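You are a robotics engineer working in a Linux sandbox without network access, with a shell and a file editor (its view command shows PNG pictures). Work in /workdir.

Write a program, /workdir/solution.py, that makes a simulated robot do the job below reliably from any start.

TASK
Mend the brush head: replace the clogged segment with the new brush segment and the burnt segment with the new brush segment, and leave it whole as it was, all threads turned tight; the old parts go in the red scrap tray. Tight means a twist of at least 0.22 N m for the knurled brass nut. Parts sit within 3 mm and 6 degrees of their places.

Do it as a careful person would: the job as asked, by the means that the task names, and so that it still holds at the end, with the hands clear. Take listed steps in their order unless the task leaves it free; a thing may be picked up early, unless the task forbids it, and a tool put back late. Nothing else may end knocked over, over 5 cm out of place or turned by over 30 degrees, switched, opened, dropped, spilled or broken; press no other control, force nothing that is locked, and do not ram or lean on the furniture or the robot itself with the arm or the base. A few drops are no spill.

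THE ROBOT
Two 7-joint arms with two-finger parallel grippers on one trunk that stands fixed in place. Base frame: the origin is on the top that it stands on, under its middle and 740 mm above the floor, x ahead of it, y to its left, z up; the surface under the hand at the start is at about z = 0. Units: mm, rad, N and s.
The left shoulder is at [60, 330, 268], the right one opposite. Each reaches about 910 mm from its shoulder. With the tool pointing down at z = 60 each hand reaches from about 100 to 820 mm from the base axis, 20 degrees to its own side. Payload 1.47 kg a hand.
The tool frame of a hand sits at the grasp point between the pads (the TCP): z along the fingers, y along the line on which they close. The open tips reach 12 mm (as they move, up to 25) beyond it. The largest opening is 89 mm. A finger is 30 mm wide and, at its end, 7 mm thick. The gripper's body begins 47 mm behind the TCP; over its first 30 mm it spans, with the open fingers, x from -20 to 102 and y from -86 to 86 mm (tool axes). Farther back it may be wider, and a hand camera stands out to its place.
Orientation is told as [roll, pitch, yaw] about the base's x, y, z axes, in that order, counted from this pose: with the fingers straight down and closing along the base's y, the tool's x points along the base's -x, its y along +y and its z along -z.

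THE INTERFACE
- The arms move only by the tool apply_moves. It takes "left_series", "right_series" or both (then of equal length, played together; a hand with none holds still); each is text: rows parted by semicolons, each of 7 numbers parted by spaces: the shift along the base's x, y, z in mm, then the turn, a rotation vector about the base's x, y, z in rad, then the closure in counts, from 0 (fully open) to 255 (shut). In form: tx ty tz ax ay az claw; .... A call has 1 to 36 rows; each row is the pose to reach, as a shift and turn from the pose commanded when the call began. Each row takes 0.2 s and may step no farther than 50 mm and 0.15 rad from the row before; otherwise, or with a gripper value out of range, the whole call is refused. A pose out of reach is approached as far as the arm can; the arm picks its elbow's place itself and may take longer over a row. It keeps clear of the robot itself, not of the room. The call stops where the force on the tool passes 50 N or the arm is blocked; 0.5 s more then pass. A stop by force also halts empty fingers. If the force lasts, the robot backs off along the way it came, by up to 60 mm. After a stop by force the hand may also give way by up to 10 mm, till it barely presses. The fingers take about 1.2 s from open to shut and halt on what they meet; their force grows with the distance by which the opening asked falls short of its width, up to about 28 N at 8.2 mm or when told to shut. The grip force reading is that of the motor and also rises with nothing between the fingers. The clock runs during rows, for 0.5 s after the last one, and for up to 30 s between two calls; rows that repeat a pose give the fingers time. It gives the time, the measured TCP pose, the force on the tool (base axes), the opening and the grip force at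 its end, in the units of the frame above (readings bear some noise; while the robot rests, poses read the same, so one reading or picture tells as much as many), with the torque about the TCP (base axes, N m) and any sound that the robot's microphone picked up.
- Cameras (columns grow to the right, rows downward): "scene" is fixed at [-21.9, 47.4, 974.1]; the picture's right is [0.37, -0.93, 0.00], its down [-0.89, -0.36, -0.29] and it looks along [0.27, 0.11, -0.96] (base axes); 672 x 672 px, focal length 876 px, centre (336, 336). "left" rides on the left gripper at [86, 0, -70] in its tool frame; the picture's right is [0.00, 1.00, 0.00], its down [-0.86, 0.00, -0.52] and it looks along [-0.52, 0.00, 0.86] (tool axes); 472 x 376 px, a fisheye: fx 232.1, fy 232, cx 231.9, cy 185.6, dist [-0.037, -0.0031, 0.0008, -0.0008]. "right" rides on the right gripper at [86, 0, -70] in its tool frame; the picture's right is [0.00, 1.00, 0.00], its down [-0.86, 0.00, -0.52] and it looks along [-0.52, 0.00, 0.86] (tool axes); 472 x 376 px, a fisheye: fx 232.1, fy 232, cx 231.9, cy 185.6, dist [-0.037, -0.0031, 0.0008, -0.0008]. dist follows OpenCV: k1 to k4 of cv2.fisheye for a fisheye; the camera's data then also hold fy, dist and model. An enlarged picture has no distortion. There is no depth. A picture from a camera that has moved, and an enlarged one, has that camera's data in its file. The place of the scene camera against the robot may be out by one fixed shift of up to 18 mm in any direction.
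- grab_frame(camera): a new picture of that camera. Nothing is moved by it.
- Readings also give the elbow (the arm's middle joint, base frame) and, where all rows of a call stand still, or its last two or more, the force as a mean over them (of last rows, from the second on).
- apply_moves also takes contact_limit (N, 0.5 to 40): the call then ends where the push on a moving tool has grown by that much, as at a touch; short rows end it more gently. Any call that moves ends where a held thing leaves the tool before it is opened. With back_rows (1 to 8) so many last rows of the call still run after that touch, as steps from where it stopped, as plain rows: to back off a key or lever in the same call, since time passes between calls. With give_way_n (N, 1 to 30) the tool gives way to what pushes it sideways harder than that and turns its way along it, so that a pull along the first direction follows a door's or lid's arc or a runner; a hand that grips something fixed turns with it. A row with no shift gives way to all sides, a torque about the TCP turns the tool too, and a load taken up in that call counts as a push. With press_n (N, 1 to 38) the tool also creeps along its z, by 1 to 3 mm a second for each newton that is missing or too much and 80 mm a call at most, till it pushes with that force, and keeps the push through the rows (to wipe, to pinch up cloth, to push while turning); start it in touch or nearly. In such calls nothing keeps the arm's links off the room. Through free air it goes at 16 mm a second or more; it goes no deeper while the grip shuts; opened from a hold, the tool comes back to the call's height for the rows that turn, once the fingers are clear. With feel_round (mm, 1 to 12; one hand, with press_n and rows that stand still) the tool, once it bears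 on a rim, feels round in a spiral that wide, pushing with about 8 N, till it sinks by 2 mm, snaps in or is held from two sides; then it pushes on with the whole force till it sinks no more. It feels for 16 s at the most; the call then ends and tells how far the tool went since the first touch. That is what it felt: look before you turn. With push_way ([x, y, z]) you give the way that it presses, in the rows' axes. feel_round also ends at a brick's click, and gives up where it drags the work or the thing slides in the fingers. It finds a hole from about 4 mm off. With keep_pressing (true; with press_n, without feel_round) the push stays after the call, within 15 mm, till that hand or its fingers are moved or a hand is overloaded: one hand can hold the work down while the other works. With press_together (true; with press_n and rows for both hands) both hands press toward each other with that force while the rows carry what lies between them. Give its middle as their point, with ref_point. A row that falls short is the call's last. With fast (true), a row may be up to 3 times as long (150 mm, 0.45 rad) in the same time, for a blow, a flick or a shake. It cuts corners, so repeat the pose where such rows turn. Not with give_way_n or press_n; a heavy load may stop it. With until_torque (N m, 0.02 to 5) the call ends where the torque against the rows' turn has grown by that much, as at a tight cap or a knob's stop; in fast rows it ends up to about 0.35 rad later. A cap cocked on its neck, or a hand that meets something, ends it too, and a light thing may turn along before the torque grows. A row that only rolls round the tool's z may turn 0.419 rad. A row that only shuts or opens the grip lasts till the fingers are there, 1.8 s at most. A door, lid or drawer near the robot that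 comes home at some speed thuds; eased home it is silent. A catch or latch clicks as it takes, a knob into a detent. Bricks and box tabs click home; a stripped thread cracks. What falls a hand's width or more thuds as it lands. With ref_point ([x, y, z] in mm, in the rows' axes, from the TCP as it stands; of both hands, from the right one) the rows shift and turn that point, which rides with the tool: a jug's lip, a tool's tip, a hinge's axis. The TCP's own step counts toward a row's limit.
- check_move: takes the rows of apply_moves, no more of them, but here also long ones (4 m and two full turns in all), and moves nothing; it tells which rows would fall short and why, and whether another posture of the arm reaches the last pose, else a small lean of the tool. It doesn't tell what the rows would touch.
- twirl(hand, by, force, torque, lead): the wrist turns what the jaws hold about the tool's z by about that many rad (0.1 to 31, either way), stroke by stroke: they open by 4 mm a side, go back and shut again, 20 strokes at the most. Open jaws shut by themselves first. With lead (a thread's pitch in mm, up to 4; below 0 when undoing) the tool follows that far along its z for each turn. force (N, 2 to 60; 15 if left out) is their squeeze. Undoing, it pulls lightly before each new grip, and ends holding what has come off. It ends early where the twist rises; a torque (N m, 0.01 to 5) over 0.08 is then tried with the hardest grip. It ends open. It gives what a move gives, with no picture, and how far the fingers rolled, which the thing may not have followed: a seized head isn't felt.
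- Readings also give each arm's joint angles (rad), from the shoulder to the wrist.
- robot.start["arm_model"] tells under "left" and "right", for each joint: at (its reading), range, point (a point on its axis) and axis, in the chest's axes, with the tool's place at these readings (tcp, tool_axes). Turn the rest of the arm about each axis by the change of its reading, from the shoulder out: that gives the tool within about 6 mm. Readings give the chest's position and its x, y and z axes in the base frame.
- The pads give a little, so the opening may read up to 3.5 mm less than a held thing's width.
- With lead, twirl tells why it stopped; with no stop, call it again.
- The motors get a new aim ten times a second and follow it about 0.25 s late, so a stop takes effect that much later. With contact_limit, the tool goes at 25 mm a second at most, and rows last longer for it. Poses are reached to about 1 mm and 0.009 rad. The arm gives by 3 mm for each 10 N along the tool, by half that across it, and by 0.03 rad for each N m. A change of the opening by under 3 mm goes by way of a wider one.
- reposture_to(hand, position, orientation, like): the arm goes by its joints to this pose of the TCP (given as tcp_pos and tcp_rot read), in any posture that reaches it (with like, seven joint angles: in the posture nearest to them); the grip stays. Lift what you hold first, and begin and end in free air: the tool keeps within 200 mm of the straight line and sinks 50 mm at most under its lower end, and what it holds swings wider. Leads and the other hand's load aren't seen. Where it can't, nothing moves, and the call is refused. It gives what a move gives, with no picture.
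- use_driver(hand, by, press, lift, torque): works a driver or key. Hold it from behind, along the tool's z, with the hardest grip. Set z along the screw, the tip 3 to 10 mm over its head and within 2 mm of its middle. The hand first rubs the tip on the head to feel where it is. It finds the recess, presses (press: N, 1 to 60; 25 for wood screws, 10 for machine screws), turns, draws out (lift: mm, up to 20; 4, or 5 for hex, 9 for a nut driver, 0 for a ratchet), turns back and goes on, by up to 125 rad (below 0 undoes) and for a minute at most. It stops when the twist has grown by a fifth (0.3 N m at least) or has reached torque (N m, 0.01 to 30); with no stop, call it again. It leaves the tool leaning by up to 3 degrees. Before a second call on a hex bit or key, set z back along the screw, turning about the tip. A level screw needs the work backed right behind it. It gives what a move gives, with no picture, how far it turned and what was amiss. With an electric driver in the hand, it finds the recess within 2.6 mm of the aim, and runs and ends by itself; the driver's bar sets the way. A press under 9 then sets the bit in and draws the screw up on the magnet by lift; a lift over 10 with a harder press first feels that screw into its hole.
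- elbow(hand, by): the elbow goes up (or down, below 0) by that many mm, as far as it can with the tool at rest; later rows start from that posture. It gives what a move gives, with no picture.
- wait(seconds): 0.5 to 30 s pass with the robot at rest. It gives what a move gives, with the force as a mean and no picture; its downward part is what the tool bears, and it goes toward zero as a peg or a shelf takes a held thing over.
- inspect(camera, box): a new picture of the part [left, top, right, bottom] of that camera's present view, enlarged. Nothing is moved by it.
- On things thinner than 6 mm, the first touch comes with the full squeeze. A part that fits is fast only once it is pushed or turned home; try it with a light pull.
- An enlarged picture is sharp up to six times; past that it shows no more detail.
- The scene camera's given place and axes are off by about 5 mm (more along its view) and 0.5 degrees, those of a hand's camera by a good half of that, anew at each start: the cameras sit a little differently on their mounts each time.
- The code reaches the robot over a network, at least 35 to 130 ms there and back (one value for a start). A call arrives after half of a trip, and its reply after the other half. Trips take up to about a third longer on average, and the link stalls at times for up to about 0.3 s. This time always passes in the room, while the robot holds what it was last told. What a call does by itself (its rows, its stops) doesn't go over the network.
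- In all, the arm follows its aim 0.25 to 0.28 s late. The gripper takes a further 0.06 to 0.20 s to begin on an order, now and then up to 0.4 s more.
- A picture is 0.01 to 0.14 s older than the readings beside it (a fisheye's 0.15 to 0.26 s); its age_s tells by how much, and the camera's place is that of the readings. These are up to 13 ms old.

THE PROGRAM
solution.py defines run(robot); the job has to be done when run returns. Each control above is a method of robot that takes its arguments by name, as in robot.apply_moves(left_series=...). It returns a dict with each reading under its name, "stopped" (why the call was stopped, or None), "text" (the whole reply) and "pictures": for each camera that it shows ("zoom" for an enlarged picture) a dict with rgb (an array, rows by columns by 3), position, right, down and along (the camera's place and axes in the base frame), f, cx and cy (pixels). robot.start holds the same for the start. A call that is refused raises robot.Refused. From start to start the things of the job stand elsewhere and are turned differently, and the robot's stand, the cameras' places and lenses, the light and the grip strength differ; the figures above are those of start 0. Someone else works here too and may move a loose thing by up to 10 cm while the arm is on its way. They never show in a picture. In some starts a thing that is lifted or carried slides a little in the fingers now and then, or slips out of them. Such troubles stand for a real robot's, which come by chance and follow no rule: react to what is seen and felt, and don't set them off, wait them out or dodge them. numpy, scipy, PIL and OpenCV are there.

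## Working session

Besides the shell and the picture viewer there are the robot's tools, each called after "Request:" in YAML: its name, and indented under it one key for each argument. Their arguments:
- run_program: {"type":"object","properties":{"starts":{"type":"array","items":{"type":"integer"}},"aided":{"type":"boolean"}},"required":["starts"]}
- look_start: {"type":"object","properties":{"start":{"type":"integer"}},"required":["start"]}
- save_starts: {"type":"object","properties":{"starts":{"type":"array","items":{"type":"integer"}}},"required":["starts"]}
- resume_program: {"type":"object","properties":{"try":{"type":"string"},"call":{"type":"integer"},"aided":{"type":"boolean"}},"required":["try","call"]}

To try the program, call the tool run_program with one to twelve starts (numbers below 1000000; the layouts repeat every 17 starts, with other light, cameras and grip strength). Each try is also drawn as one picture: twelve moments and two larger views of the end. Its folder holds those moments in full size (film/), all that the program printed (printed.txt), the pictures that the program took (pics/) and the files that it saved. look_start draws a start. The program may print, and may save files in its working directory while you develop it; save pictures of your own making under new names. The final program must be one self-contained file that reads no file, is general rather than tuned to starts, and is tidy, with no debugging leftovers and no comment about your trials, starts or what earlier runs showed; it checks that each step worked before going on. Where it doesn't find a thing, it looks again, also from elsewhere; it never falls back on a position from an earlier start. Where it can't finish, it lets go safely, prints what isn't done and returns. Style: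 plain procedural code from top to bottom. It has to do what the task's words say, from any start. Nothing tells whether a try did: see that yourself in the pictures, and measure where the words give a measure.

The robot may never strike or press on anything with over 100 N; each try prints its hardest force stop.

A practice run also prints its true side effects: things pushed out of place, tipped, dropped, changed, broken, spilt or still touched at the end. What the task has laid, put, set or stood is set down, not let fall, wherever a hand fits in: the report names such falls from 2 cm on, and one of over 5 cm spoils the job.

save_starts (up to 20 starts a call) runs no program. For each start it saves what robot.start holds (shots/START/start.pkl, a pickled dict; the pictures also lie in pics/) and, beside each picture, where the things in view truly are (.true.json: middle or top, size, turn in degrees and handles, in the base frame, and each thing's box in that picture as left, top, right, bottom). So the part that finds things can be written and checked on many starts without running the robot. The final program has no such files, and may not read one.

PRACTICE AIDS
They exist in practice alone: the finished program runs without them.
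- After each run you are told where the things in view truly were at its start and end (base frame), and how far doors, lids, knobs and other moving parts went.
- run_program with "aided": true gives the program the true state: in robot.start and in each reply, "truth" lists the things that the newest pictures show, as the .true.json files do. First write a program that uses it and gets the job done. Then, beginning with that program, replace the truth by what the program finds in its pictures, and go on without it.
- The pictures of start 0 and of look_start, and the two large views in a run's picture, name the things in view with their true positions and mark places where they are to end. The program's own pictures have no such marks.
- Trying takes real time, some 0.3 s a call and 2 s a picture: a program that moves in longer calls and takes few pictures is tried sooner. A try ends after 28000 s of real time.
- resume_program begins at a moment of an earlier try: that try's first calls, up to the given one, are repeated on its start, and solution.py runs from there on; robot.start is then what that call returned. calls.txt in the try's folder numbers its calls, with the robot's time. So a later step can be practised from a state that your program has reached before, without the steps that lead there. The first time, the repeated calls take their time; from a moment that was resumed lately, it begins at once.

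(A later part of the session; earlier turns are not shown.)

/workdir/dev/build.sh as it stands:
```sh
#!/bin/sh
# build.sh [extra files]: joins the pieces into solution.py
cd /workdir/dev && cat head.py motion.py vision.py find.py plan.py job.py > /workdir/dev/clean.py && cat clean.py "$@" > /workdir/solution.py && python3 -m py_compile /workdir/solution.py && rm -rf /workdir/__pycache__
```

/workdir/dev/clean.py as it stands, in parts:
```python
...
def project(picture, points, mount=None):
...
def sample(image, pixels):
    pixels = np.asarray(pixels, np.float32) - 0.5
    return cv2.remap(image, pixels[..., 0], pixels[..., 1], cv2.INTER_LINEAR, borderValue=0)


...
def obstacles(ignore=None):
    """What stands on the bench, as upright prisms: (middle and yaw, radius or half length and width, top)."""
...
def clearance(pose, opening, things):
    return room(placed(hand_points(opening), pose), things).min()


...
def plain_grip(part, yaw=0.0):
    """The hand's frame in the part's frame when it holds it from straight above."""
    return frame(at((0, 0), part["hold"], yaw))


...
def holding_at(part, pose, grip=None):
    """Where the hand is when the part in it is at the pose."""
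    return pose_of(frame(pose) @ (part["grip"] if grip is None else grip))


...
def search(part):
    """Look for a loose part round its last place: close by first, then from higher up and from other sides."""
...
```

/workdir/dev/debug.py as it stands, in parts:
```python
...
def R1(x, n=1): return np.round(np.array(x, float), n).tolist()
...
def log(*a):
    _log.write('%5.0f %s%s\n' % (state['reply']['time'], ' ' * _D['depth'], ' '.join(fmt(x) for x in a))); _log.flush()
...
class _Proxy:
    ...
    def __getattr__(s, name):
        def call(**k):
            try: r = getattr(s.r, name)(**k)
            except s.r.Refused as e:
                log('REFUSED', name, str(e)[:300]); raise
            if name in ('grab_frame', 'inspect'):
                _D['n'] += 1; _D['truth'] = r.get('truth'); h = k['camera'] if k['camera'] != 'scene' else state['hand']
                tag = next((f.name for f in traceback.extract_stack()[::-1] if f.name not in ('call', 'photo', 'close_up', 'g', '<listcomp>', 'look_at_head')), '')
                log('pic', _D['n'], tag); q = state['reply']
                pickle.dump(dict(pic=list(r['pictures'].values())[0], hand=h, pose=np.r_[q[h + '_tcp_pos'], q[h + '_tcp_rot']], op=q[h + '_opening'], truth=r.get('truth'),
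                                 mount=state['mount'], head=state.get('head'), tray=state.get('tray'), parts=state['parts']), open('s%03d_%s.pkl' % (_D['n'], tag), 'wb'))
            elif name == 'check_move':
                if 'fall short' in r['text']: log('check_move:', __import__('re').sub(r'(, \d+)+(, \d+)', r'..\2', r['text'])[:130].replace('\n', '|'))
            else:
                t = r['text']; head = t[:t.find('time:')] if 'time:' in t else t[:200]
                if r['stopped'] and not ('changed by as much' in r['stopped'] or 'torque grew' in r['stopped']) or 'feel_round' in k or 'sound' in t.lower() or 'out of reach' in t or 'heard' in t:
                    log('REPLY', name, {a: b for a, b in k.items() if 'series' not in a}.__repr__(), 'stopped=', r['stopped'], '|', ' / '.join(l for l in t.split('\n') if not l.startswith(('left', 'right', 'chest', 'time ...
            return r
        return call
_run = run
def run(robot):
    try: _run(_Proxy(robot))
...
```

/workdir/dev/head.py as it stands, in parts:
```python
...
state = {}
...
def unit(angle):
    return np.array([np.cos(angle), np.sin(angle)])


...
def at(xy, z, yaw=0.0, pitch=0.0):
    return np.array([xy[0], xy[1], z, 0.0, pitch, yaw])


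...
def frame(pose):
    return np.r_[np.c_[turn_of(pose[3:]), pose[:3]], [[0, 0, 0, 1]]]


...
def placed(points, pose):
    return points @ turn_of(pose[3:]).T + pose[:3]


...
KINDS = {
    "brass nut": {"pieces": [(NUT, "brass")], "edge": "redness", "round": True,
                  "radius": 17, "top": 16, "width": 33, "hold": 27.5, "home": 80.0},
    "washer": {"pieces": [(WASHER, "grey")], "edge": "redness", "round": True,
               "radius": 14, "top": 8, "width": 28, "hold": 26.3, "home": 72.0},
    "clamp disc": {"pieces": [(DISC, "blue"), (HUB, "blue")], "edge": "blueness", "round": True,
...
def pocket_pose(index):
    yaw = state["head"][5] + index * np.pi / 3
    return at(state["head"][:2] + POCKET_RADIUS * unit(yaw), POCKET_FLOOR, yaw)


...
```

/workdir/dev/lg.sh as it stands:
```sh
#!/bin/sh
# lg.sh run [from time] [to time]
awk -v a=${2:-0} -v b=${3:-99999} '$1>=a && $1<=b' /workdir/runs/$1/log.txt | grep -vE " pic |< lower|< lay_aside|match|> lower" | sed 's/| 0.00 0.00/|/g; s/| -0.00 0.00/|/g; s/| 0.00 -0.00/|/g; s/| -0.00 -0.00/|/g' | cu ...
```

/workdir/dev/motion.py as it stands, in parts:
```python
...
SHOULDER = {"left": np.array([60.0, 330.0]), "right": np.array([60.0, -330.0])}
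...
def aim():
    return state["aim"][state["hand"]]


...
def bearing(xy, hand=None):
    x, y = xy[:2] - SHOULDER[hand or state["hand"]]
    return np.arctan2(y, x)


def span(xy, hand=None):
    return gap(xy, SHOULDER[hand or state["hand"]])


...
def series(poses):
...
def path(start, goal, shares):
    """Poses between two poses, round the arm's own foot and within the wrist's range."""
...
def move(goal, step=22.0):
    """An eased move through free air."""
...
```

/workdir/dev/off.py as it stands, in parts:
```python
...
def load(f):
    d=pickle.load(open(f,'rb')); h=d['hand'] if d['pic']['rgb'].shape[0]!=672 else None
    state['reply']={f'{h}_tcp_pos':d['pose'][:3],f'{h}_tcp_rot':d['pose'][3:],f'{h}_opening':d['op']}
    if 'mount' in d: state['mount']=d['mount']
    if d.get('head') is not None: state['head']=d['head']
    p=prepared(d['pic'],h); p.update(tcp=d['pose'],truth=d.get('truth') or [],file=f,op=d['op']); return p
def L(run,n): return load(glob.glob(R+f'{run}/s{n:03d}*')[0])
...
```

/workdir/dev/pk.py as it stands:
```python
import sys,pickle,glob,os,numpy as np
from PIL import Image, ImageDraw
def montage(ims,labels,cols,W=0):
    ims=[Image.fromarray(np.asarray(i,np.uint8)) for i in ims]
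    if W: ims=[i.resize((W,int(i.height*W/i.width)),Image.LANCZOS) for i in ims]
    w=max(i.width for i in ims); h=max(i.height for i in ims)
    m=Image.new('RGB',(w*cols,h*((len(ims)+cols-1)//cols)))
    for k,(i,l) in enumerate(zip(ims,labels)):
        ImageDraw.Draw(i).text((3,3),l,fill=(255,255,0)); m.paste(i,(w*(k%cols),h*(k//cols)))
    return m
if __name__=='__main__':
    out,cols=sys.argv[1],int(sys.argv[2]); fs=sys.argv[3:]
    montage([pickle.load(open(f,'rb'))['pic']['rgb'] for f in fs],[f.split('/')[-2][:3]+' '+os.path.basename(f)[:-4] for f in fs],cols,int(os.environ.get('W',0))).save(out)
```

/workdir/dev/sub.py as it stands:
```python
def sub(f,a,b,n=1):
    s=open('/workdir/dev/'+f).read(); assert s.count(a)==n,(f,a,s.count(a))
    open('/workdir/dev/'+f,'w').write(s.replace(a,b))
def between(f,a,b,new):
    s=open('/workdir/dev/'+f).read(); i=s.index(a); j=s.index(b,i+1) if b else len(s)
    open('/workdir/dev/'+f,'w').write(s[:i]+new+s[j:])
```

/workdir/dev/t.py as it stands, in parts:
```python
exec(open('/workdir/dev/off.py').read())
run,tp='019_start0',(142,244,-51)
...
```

View /workdir/pics/a.png

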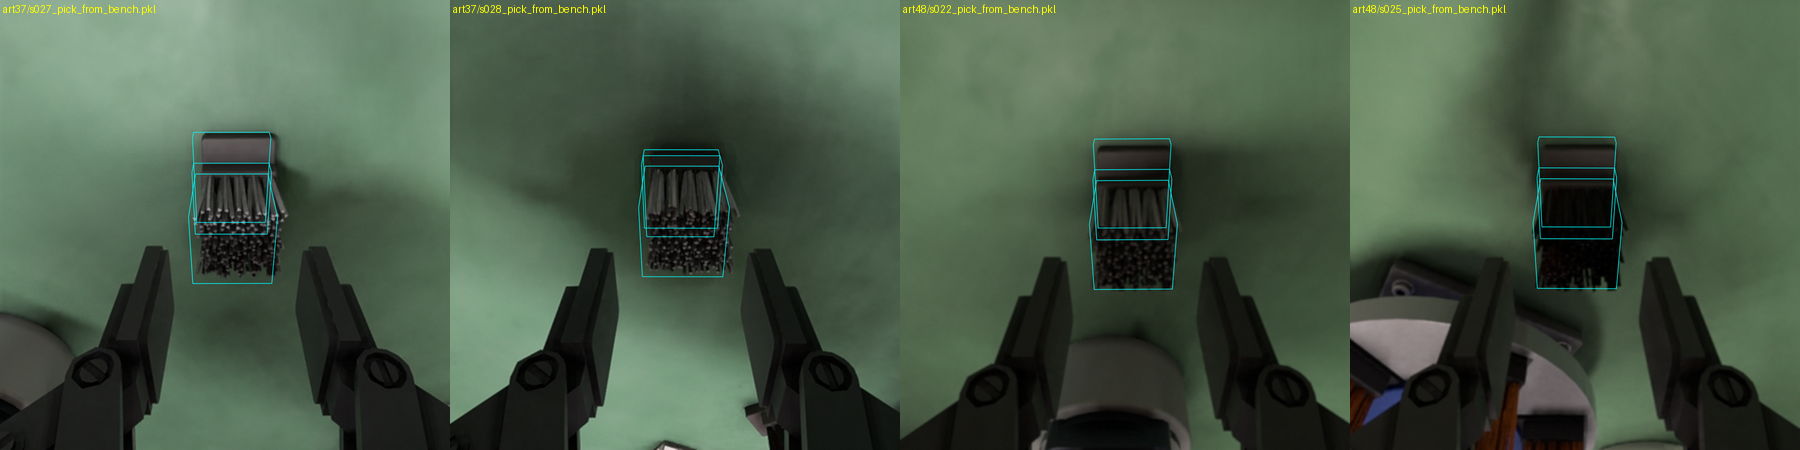

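```bash
cd /workdir && cat dev/exp1.py; grep -n "36[0-9]\|37[0-9]" runs/022_start34/calls.txt | head -0; awk 'NR<6' runs/022_start34/calls.txt | cut -c1-200; W=220 dev/lg.sh 022_start34 340 389 | grep -v check_move; ls runs/022_start34/*.pkl | tail -4; python3 - <<'E'
from PIL import Image
import glob
f=sorted(glob.glob('/workdir/runs/022_start34/film/*.png'))
im=Image.open(f[9]); print(f[9],im.size)
import pickle
g=sorted(glob.glob('/workdir/runs/022_start34/*.pkl'))
a=Image.fromarray(pickle.load(open(g[-1],'rb'))['pic']['rgb']); b=Image.fromarray(pickle.load(open(g[2],'rb'))['pic']['rgb'])
m=Image.new('RGB',(1800,600)); m.paste(im.resize((int(600*im.width/im.height),600)),(0,0)); m.paste(a.resize((500,500)),(800,0)); m.paste(b.resize((500,500)),(1300,0)); m.save('/workdir/pics/a.png')
E
```

```text
import re
def truth_of(name): return [t for t in state['robot'].start['truth'] if name in t['name'] and 'centre' in t]
def nut_yaw():
    r=state['robot'].r.inspect(camera=state['hand'],box=[172,170,292,290])
    return [(t['yaw'],t['centre'][2]) for t in r['truth'] if 'nut' in t['name'] or 'disc' in t['name']]
def tq(): return float(reading('wrist_torque')[2])
def reach_test(hand, spare):
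    c=np.array(spare['centre'][:2]); yaw=np.radians(spare['yaw']); pose=at(c+6*unit(yaw),0,yaw)
    out=[]
    for k in range(4):
        row=[]
        for lean in (-0.6,-0.4,-0.2,0,0.2,0.4,0.6):
            g=pose_of(frame(pose)@frame(at((0,0),35,k*np.pi/2,lean))@frame(at((0,0),12)))
            pre=pose_of(frame(g)@frame(at((0,0),55)))
            turn=np.r_[aim()[:3],g[3:]]
            poses=[];s=aim()
            for goal in (turn,pre,g):
                poses+=path(s,goal,np.linspace(0,1,7)[1:]) if hand=='right' else [s+(np.r_[goal[:5],s[5]+wrap(goal[5]-s[5])]-s)*u for u in np.linspace(0,1,7)[1:]]
                s=poses[-1]
            t=state['robot'].r.check_move(**series(poses))['text']
            m=re.search(r'fall short: row ([\d, ]+) \(row \d+: ([^;]*); short by ([\d.]+)',t)
            row.append('ok' if not m else '%s-%s:%s%s%s'%(m[1].split(',')[0],m[1].split(',')[-1].strip(),m[2].split()[-1][:4] if 'other' not in m[2] else 'O',int(float(m[3])),'' if 'no clear posture' in t else '*'))
        log(hand,'k',k,'wrist %.1f'%wrist(g),' '.join('%-14s'%r for r in row))
def mend(to_do):
    nut=truth_of('nut')[0]; C=np.array(nut['centre'][:2]); state['head']=at(C,0)
    if C[1]>200:
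        spare=min((t for t in truth_of('brush segment') if t['centre'][2]<40),key=lambda t:span(np.array(t['centre']),'left'))
        take_turn('right'); p=np.array(spare['centre'][:2]); away=bearing(p,'left')
        move(with_wrist(p+110*unit(away),170,0.0)); jaws(50)
        for az,r,z in ((2.77,450,400),(away+np.pi,450,400),(away+np.pi,620,400)):
            state['hand']='left'; swing(az,r,z); log('parked',az,r,reading('elbow')); photo('scene') if r==620 else None; photo('left') if r==620 else None
            state['hand']='right'; reach_test('right',spare)
        take_turn('left'); move(with_wrist(SHOULDER['left']+260*unit(away),200,0.0)); jaws(50); reach_test('left',spare)
        return
    take_turn('left'); part=new_part('brass nut',at(C,80),'head')
    move(with_wrist(C,160,1.0)); jaws(44); move_z(107.5,8)
    def grip(z):
        state['held']=None; jaws(44); move(with_wrist(C,z,1.0)); settle(with_wrist(C,z,1.0),0.5); jaws(0)
        log('grip',z,float(reading('opening')),float(reading('grasp_force')),nut_yaw())
    def loosen(): roll(1.3,0.2); log('loose',nut_yaw())
    for z in (107.5,101):
        grip(z); roll(-2.2,0.06); log('slow',tq(),nut_yaw()); loosen()
        grip(z); roll(-2.2,0.3); log('fast',tq(),nut_yaw()); loosen()
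    for z,T in ((107.5,0.15),(107.5,0.22),(107.5,0.3),(107.5,0.45),(101,0.45)):
        grip(z); r=state['reply']=state['robot'].r.twirl(hand='left',by=3,force=28,torque=T,lead=1.5)
        log('twirl',z,T,' / '.join(l for l in r['text'].split('\n') if not l.startswith(('left_','right_','chest','left j','right j'))),nut_yaw())
        set_aim(measured()); state['claw']['left']=128
        if T>0.4: grip(z); loosen()
1 2.5 s apply_moves
2 6.1 s reposture_to
3 7.5 s apply_moves
4 12.5 s reposture_to
5 12.6 s grab_frame
  345  feel 93.50 6.00 8 -> False z 92.30 F [-0.8, -0.5, 0.5] op 44.70
  348  close_on burnt segment True op 32.10 [208.3 283.2 94.8 | 0.00 -0.01 2.62] wrist -1.85
  348 > scrap burnt segment
  350  go_to_best 24 -> None 
  350  > lay_aside burnt segment left
  353   go_to_best 96 -> [289.5 106.1 47.0 | 2.09] wrist -2.1 span 493
  359    feel 39.00 4.00 24 -> True z 48.90 F [0.1, -0.5, 0.3] op 32.10
  363    let_go burnt segment bench [289.5 106.1 0.0 | 2.09]
  363 < scrap True
  363 > pick_from_bench new segment right
  363  > search new segment
  368   go_to_best 24 -> [181.1 181.1 170.0 | -4.19] wrist -2.4 span 525
  368   locate new segment True [146.0 239.5 0.0 | 5.37] TRUE-err [0.2, 0.2] z26.0 dyaw -1.5
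  368  < search True
  368  go_to_best 540 -> None 
  368  > take_turn left
  384  go_to_best 540 -> None 
  384  > take_turn right
runs/022_start34/s008_pick_from_bench.pkl
runs/022_start34/s009_pick_from_bench.pkl
runs/022_start34/s010_seat_segment.pkl
runs/022_start34/s011_search.pkl
/workdir/runs/022_start34/film/09_299s.png (640, 400)
```

View /workdir/pics/a.png

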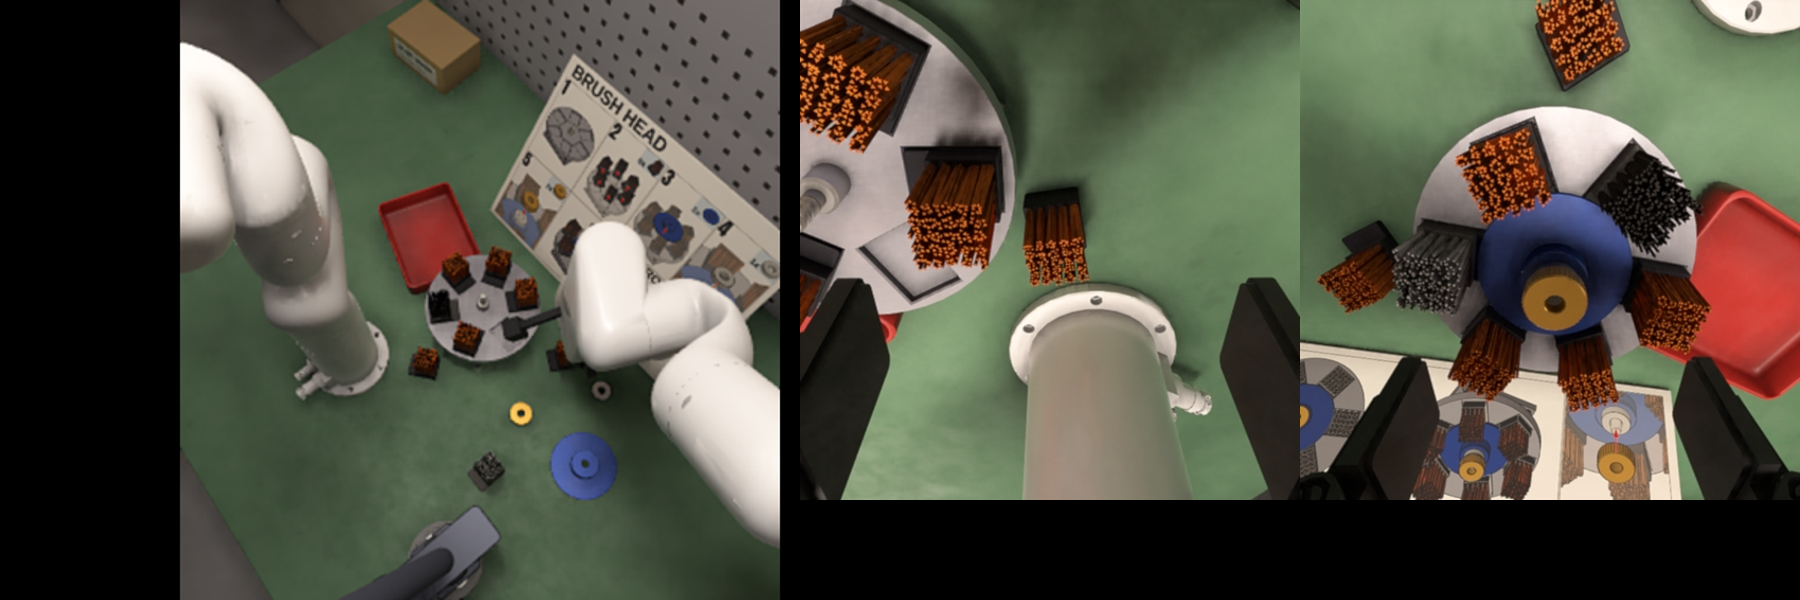

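```bash
cd /workdir && grep -hE "right k|left k|parked" runs/020_start0/log.txt runs/019_start0/log.txt | cut -c1-170 | head -24; awk '$1==368' runs/022_start34/log.txt | grep check_move | sed 's/.*short: //; s/; no clear.*//' | head -30; awk '$1==368' runs/022_start34/log.txt | grep -c check_move; grep -n " 36[0-9]\.\| 37[0-9]\." runs/022_start34/calls.txt | head -12
```

```text
   22 parked 2.77 450 [29.6, 340.6, 565.2]
   22 right k 0 wrist 0.8 6-18:O0        8-18:O22       9-18:O25       10-18:O15      12-18:O19      18-18:body10   ok            
   22 right k 1 wrist 2.4 15-18:body4    12-18:body5    12-18:body16   12-18:body19   12-18:body16   13-18:body10   12-18:stre5   
   22 right k 2 wrist -2.3 ok             ok             ok             ok             10-18:O7       8-18:O23       6-18:O0       
   22 right k 3 wrist -0.7 12-18:stre6    13-18:body10   12-18:body17   12-18:body19   12-18:body17   12-18:body7    15-18:body8   
   26 parked 2.33 450 [37.9, 352.2, 565.4]
   26 right k 0 wrist 0.8 5-18:O0        8-18:O24       9-18:O26       10-18:O16      12-18:O20      17-18:O6       ok            
   26 right k 1 wrist 2.4 15-18:body4    12-18:body5    12-18:body16   12-18:body19   12-18:body16   13-18:body10   12-18:stre5   
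   26 right k 2 wrist -2.3 ok             ok             ok             13-14:O4*      10-18:O8       8-18:O24       6-18:O0       
   26 right k 3 wrist -0.7 12-18:stre6    13-18:body10   12-18:body17   12-18:body19   12-18:body17   12-18:body7    15-18:body8   
row 5.., 14 (row 5: the arm would meet the other arm; short by 6.0 mm and 0.384 rad
row 21.., 28 (row 21: the arm would meet the other arm; short by 14.0 mm and 0.0 rad
row 13.., 21 (row 13: the arm would meet the other arm; short by 19.0 mm and 0.0 rad
row 11.., 21 (row 11: the arm would meet the other arm; short by 7.0 mm and 0.0 rad
row 7.., 14 (row 7: the arm would meet the other arm; short by 8.0 mm and 0.157 rad
row 21.., 28 (row 21: the arm would meet the other arm; short by 15.0 mm and 0.0 rad
row 13.., 21 (row 13: the arm would meet the other arm; short by 19.0 mm and 0.0 rad
row 11.., 21 (row 11: the arm would meet the other arm; short by 7.0 mm and 0.0 rad
row 6.., 14 (row 6: the arm would meet the other arm; short by 6.0 mm and 0.175 rad
row 20.., 28 (row 20: the arm would meet the other arm; short by 18.0 mm and 0.0 rad
row 14.., 21 (row 14: the arm would meet the robot's body; short by 20.0 mm and 0.0 rad
row 13.., 21 (row 13: the arm would meet the other arm; short by 6.0 mm and 0.0 rad
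row 4.., 14 (row 4: the arm would meet the other arm; short by 7.0 mm and 0.035 rad
row 17.., 28 (row 17: the arm would meet the other arm; short by 13.0 mm and 0.0 rad
row 10.., 21 (row 10: the arm would meet the other arm; short by 17.0 mm and 0.0 rad
row 10.., 21 (row 10: the arm would meet the other arm; short by 20.0 mm and 0.0 rad
row 6.., 14 (row 6: the arm would meet the other arm; short by 9.0 mm and 0.297 rad
row 20.., 28 (row 20: the arm would meet the other arm; short by 10.0 mm and 0.0 rad
row 15.., 21 (row 15: the arm would meet the robot's body; short by 8.0 mm and 0.0 rad
row 15.., 21 (row 15: the arm would meet the robot's body; short by 8.0 mm and 0.0 rad
row 6.., 14 (row 6: the arm would meet the other arm; short by 12.0 mm and 0.052 rad
row 20.., 28 (row 20: the arm would meet the other arm; short by 11.0 mm and 0.0 rad
row 13.., 21 (row 13: the arm would meet the other arm; short by 9.0 mm and 0.0 rad
row 12.., 21 (row 12: the arm would meet the other arm; short by 17.0 mm and 0.0 rad
row 6.., 14 (row 6: the arm would meet the other arm; short by 14.0 mm and 0.017 rad
row 20.., 28 (row 20: the arm would meet the other arm; short by 10.0 mm and 0.0 rad
row 13.., 21 (row 13: the arm would meet the other arm; short by 8.0 mm and 0.0 rad
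row 11.., 21 (row 11: the arm would meet the other arm; short by 3.0 mm and 0.0 rad
row 4.., 14 (row 4: the arm would meet the other arm; short by 9.0 mm and 0.035 rad
row 17.., 28 (row 17: the arm would meet the other arm; short by 16.0 mm and 0.0 rad
96
182:182 360.3 s apply_moves
183:183 363.3 s apply_moves
184:184 365.1 s apply_moves
185:185 365.1 s check_move
186:186 365.2 s check_move
187:187 365.2 s check_move
188:188 367.8 s apply_moves
189:189 367.9 s inspect
190:190 368.3 s check_move
191:191 368.4 s check_move
192:192 368.4 s check_move
193:193 368.5 s check_move
```

```bash
cd /workdir/dev && python3 - <<'E'
from sub import *
sub('debug.py',"mount=state['mount'], head=state.get('head'), tray=state.get('tray'), parts=state['parts'])",
 "mount=state['mount'], head=state.get('head'), tray=state.get('tray'), parts=state['parts'], state={k: v for k, v in state.items() if k not in ('robot', 'reply')})")
sub('debug.py',"_run = run\n",'''def restore(path, **more):
    import glob
    d = pickle.load(open(glob.glob('/workdir/runs/' + path + '*')[0], 'rb')); aims = state['aim']
    if 'state' in d: state.update(d['state'])
    else: state.update(head=d['head'], tray=d['tray'], mount=d['mount'], parts=d['parts'], hand=d['hand'], main=d['hand'], map_centre=d['head'][:2], margin=np.full((281, 281), 200.0))
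    state['aim'] = aims; state.update(more)
    state['claw'] = {h: int(round(255 * (1 - state['reply'][h + '_opening'] / 89))) for h in SHOULDER}
    if state['held']: state['claw'][state['hand']] = 255
    for p in state['parts']: p.update({k: v for k, v in KINDS[p['name']].items()})
    return {p['name'] + str(sum(q['name'] == p['name'] for q in state['parts'][:i]) or ''): p for i, p in enumerate(state['parts'])}
_run = run
''')
E
cat > exp2.py <<'E'
import re
def mend(to_do):
    P=restore('022_start34/s011',empty=[4]); log(list(P), state['head'])
    part=min((p for p in state['parts'] if p['name']=='new segment'),key=lambda p:span(p['pose'],'left'))
    part['pose']=at((146,239.5),0,-0.89); things=obstacles(part)
    for i in range(6): log(i,pocket_pose(i))
    base=holding_at(part,part['pose'],plain_grip(part,np.pi))
    move(np.r_[base[:2]+110*unit(bearing(base,'left')),162,base[3:]])
    out=[]
    for skew,lean,shift,higher in product((-0.4,-0.2,0,0.2,0.4),(0,-0.1,-0.2,-0.3),(-8,0,8,16),(0,10,18)):
        g=frame(at(shift*unit(np.pi+skew),part['hold']-12+higher,np.pi+skew,lean))@frame(at((0,0),12))
        pose=holding_at(part,part['pose'],g); c=clearance(pose,45,things)
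        if c<-7: continue
        row=[]
        for up in (0,30,60):
            t=state['robot'].r.check_move(**series(path(aim(),pose+[0,0,up,0,0,0],np.linspace(0,1,7)[1:])))['text']
            m=re.search(r'fall short: row ([\d, ]+) \(row \d+: ([^;]*); short by ([\d.]+)',t)
            row.append('ok' if not m else m[1].replace(', ','')+m[2].split()[-1][:2]+m[3])
            if m: break
        log('skew',skew,'lean',lean,'shift',shift,'higher',higher,'clear %.1f'%c,row,R1([span(p,'left') for p in placed(np.array([[0,0,47],[0,0,150],[0,0,270]]),pose)],0))
def stand_back(): pass
E
./build.sh debug.py exp2.py
```

```text
(no output)
```

Request:
resume_program:
  try: "022_start34"
  call: 189
  aided: true

```text
start 34: the program ran to its end; ended at 389 s after 347 calls; force stops 0; side effects: none; picture: runs/023_start34/film.png
truly, at the start (base frame, mm): brush segment middle [142.0, 244.0, 26.0], turned -51.0 degrees; brush segment middle [317.0, 220.0, 72.0], turned -30.0 degrees; brush segment middle [317.0, 280.0, 72.0], turned 30.0 degrees; brush segment middle [265.0, 310.0, 72.0], turned 90.0 degrees; brush segment middle [300.0, 116.0, 26.0], turned 34.0 degrees; brush segment middle [213.0, 220.0, 72.0], turned -150.0 degrees; clamp disc middle [265.0, 250.0, 63.0], turned -90.0 degrees; steel washer middle [265.0, 250.0, 76.0], turned -90.0 degrees; knurled brass nut middle [265.0, 250.0, 88.0], turned -90.0 degrees; clogged segment middle [265.0, 190.0, 72.0], turned -90.0 degrees; burnt segment middle [213.0, 280.0, 72.0], turned 150.0 degrees; red scrap tray top [283.0, 413.0, 4.0], turned -107.0 degrees; scrap tray middle [283.0, 413.0, 18.0], turned -107.0 degrees; leaflet middle [498.0, 189.0, 133.0], turned -89.0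 degrees; dust mask box middle [535.0, 730.0, 35.0], turned -84.0 degrees; thread paste tin middle [535.0, -220.0, 35.0], turned -95.0 degrees
truly, at the end (base frame, mm): brush segment middle [142.0, 244.0, 26.0], turned -51.0 degrees; brush segment middle [317.0, 220.0, 72.0], turned -30.0 degrees; brush segment middle [317.0, 280.0, 72.0], turned 30.0 degrees; brush segment middle [265.0, 310.0, 72.0], turned 90.0 degrees; brush segment middle [265.0, 190.0, 72.0], turned -90.0 degrees; brush segment middle [213.0, 220.0, 72.0], turned -150.0 degrees; clamp disc middle [234.0, -23.0, 9.0], turned -90.0 degrees; steel washer middle [329.0, 42.0, 4.0], turned -87.0 degrees; knurled brass nut middle [210.0, 91.0, 8.0], turned 33.0 degrees; clogged segment middle [116.0, 58.0, 26.0], turned 0.0 degrees; burnt segment middle [293.0, 100.0, 26.0], turned 120.0 degrees; red scrap tray top [283.0, 413.0, 4.0], turned -107.0 degrees; leaflet middle [498.0, 189.0, 133.0], turned -89.0 degrees; scrap tray middle [283.0, 413.0, 18.0], turned -107.0 degrees
sim time 370
```

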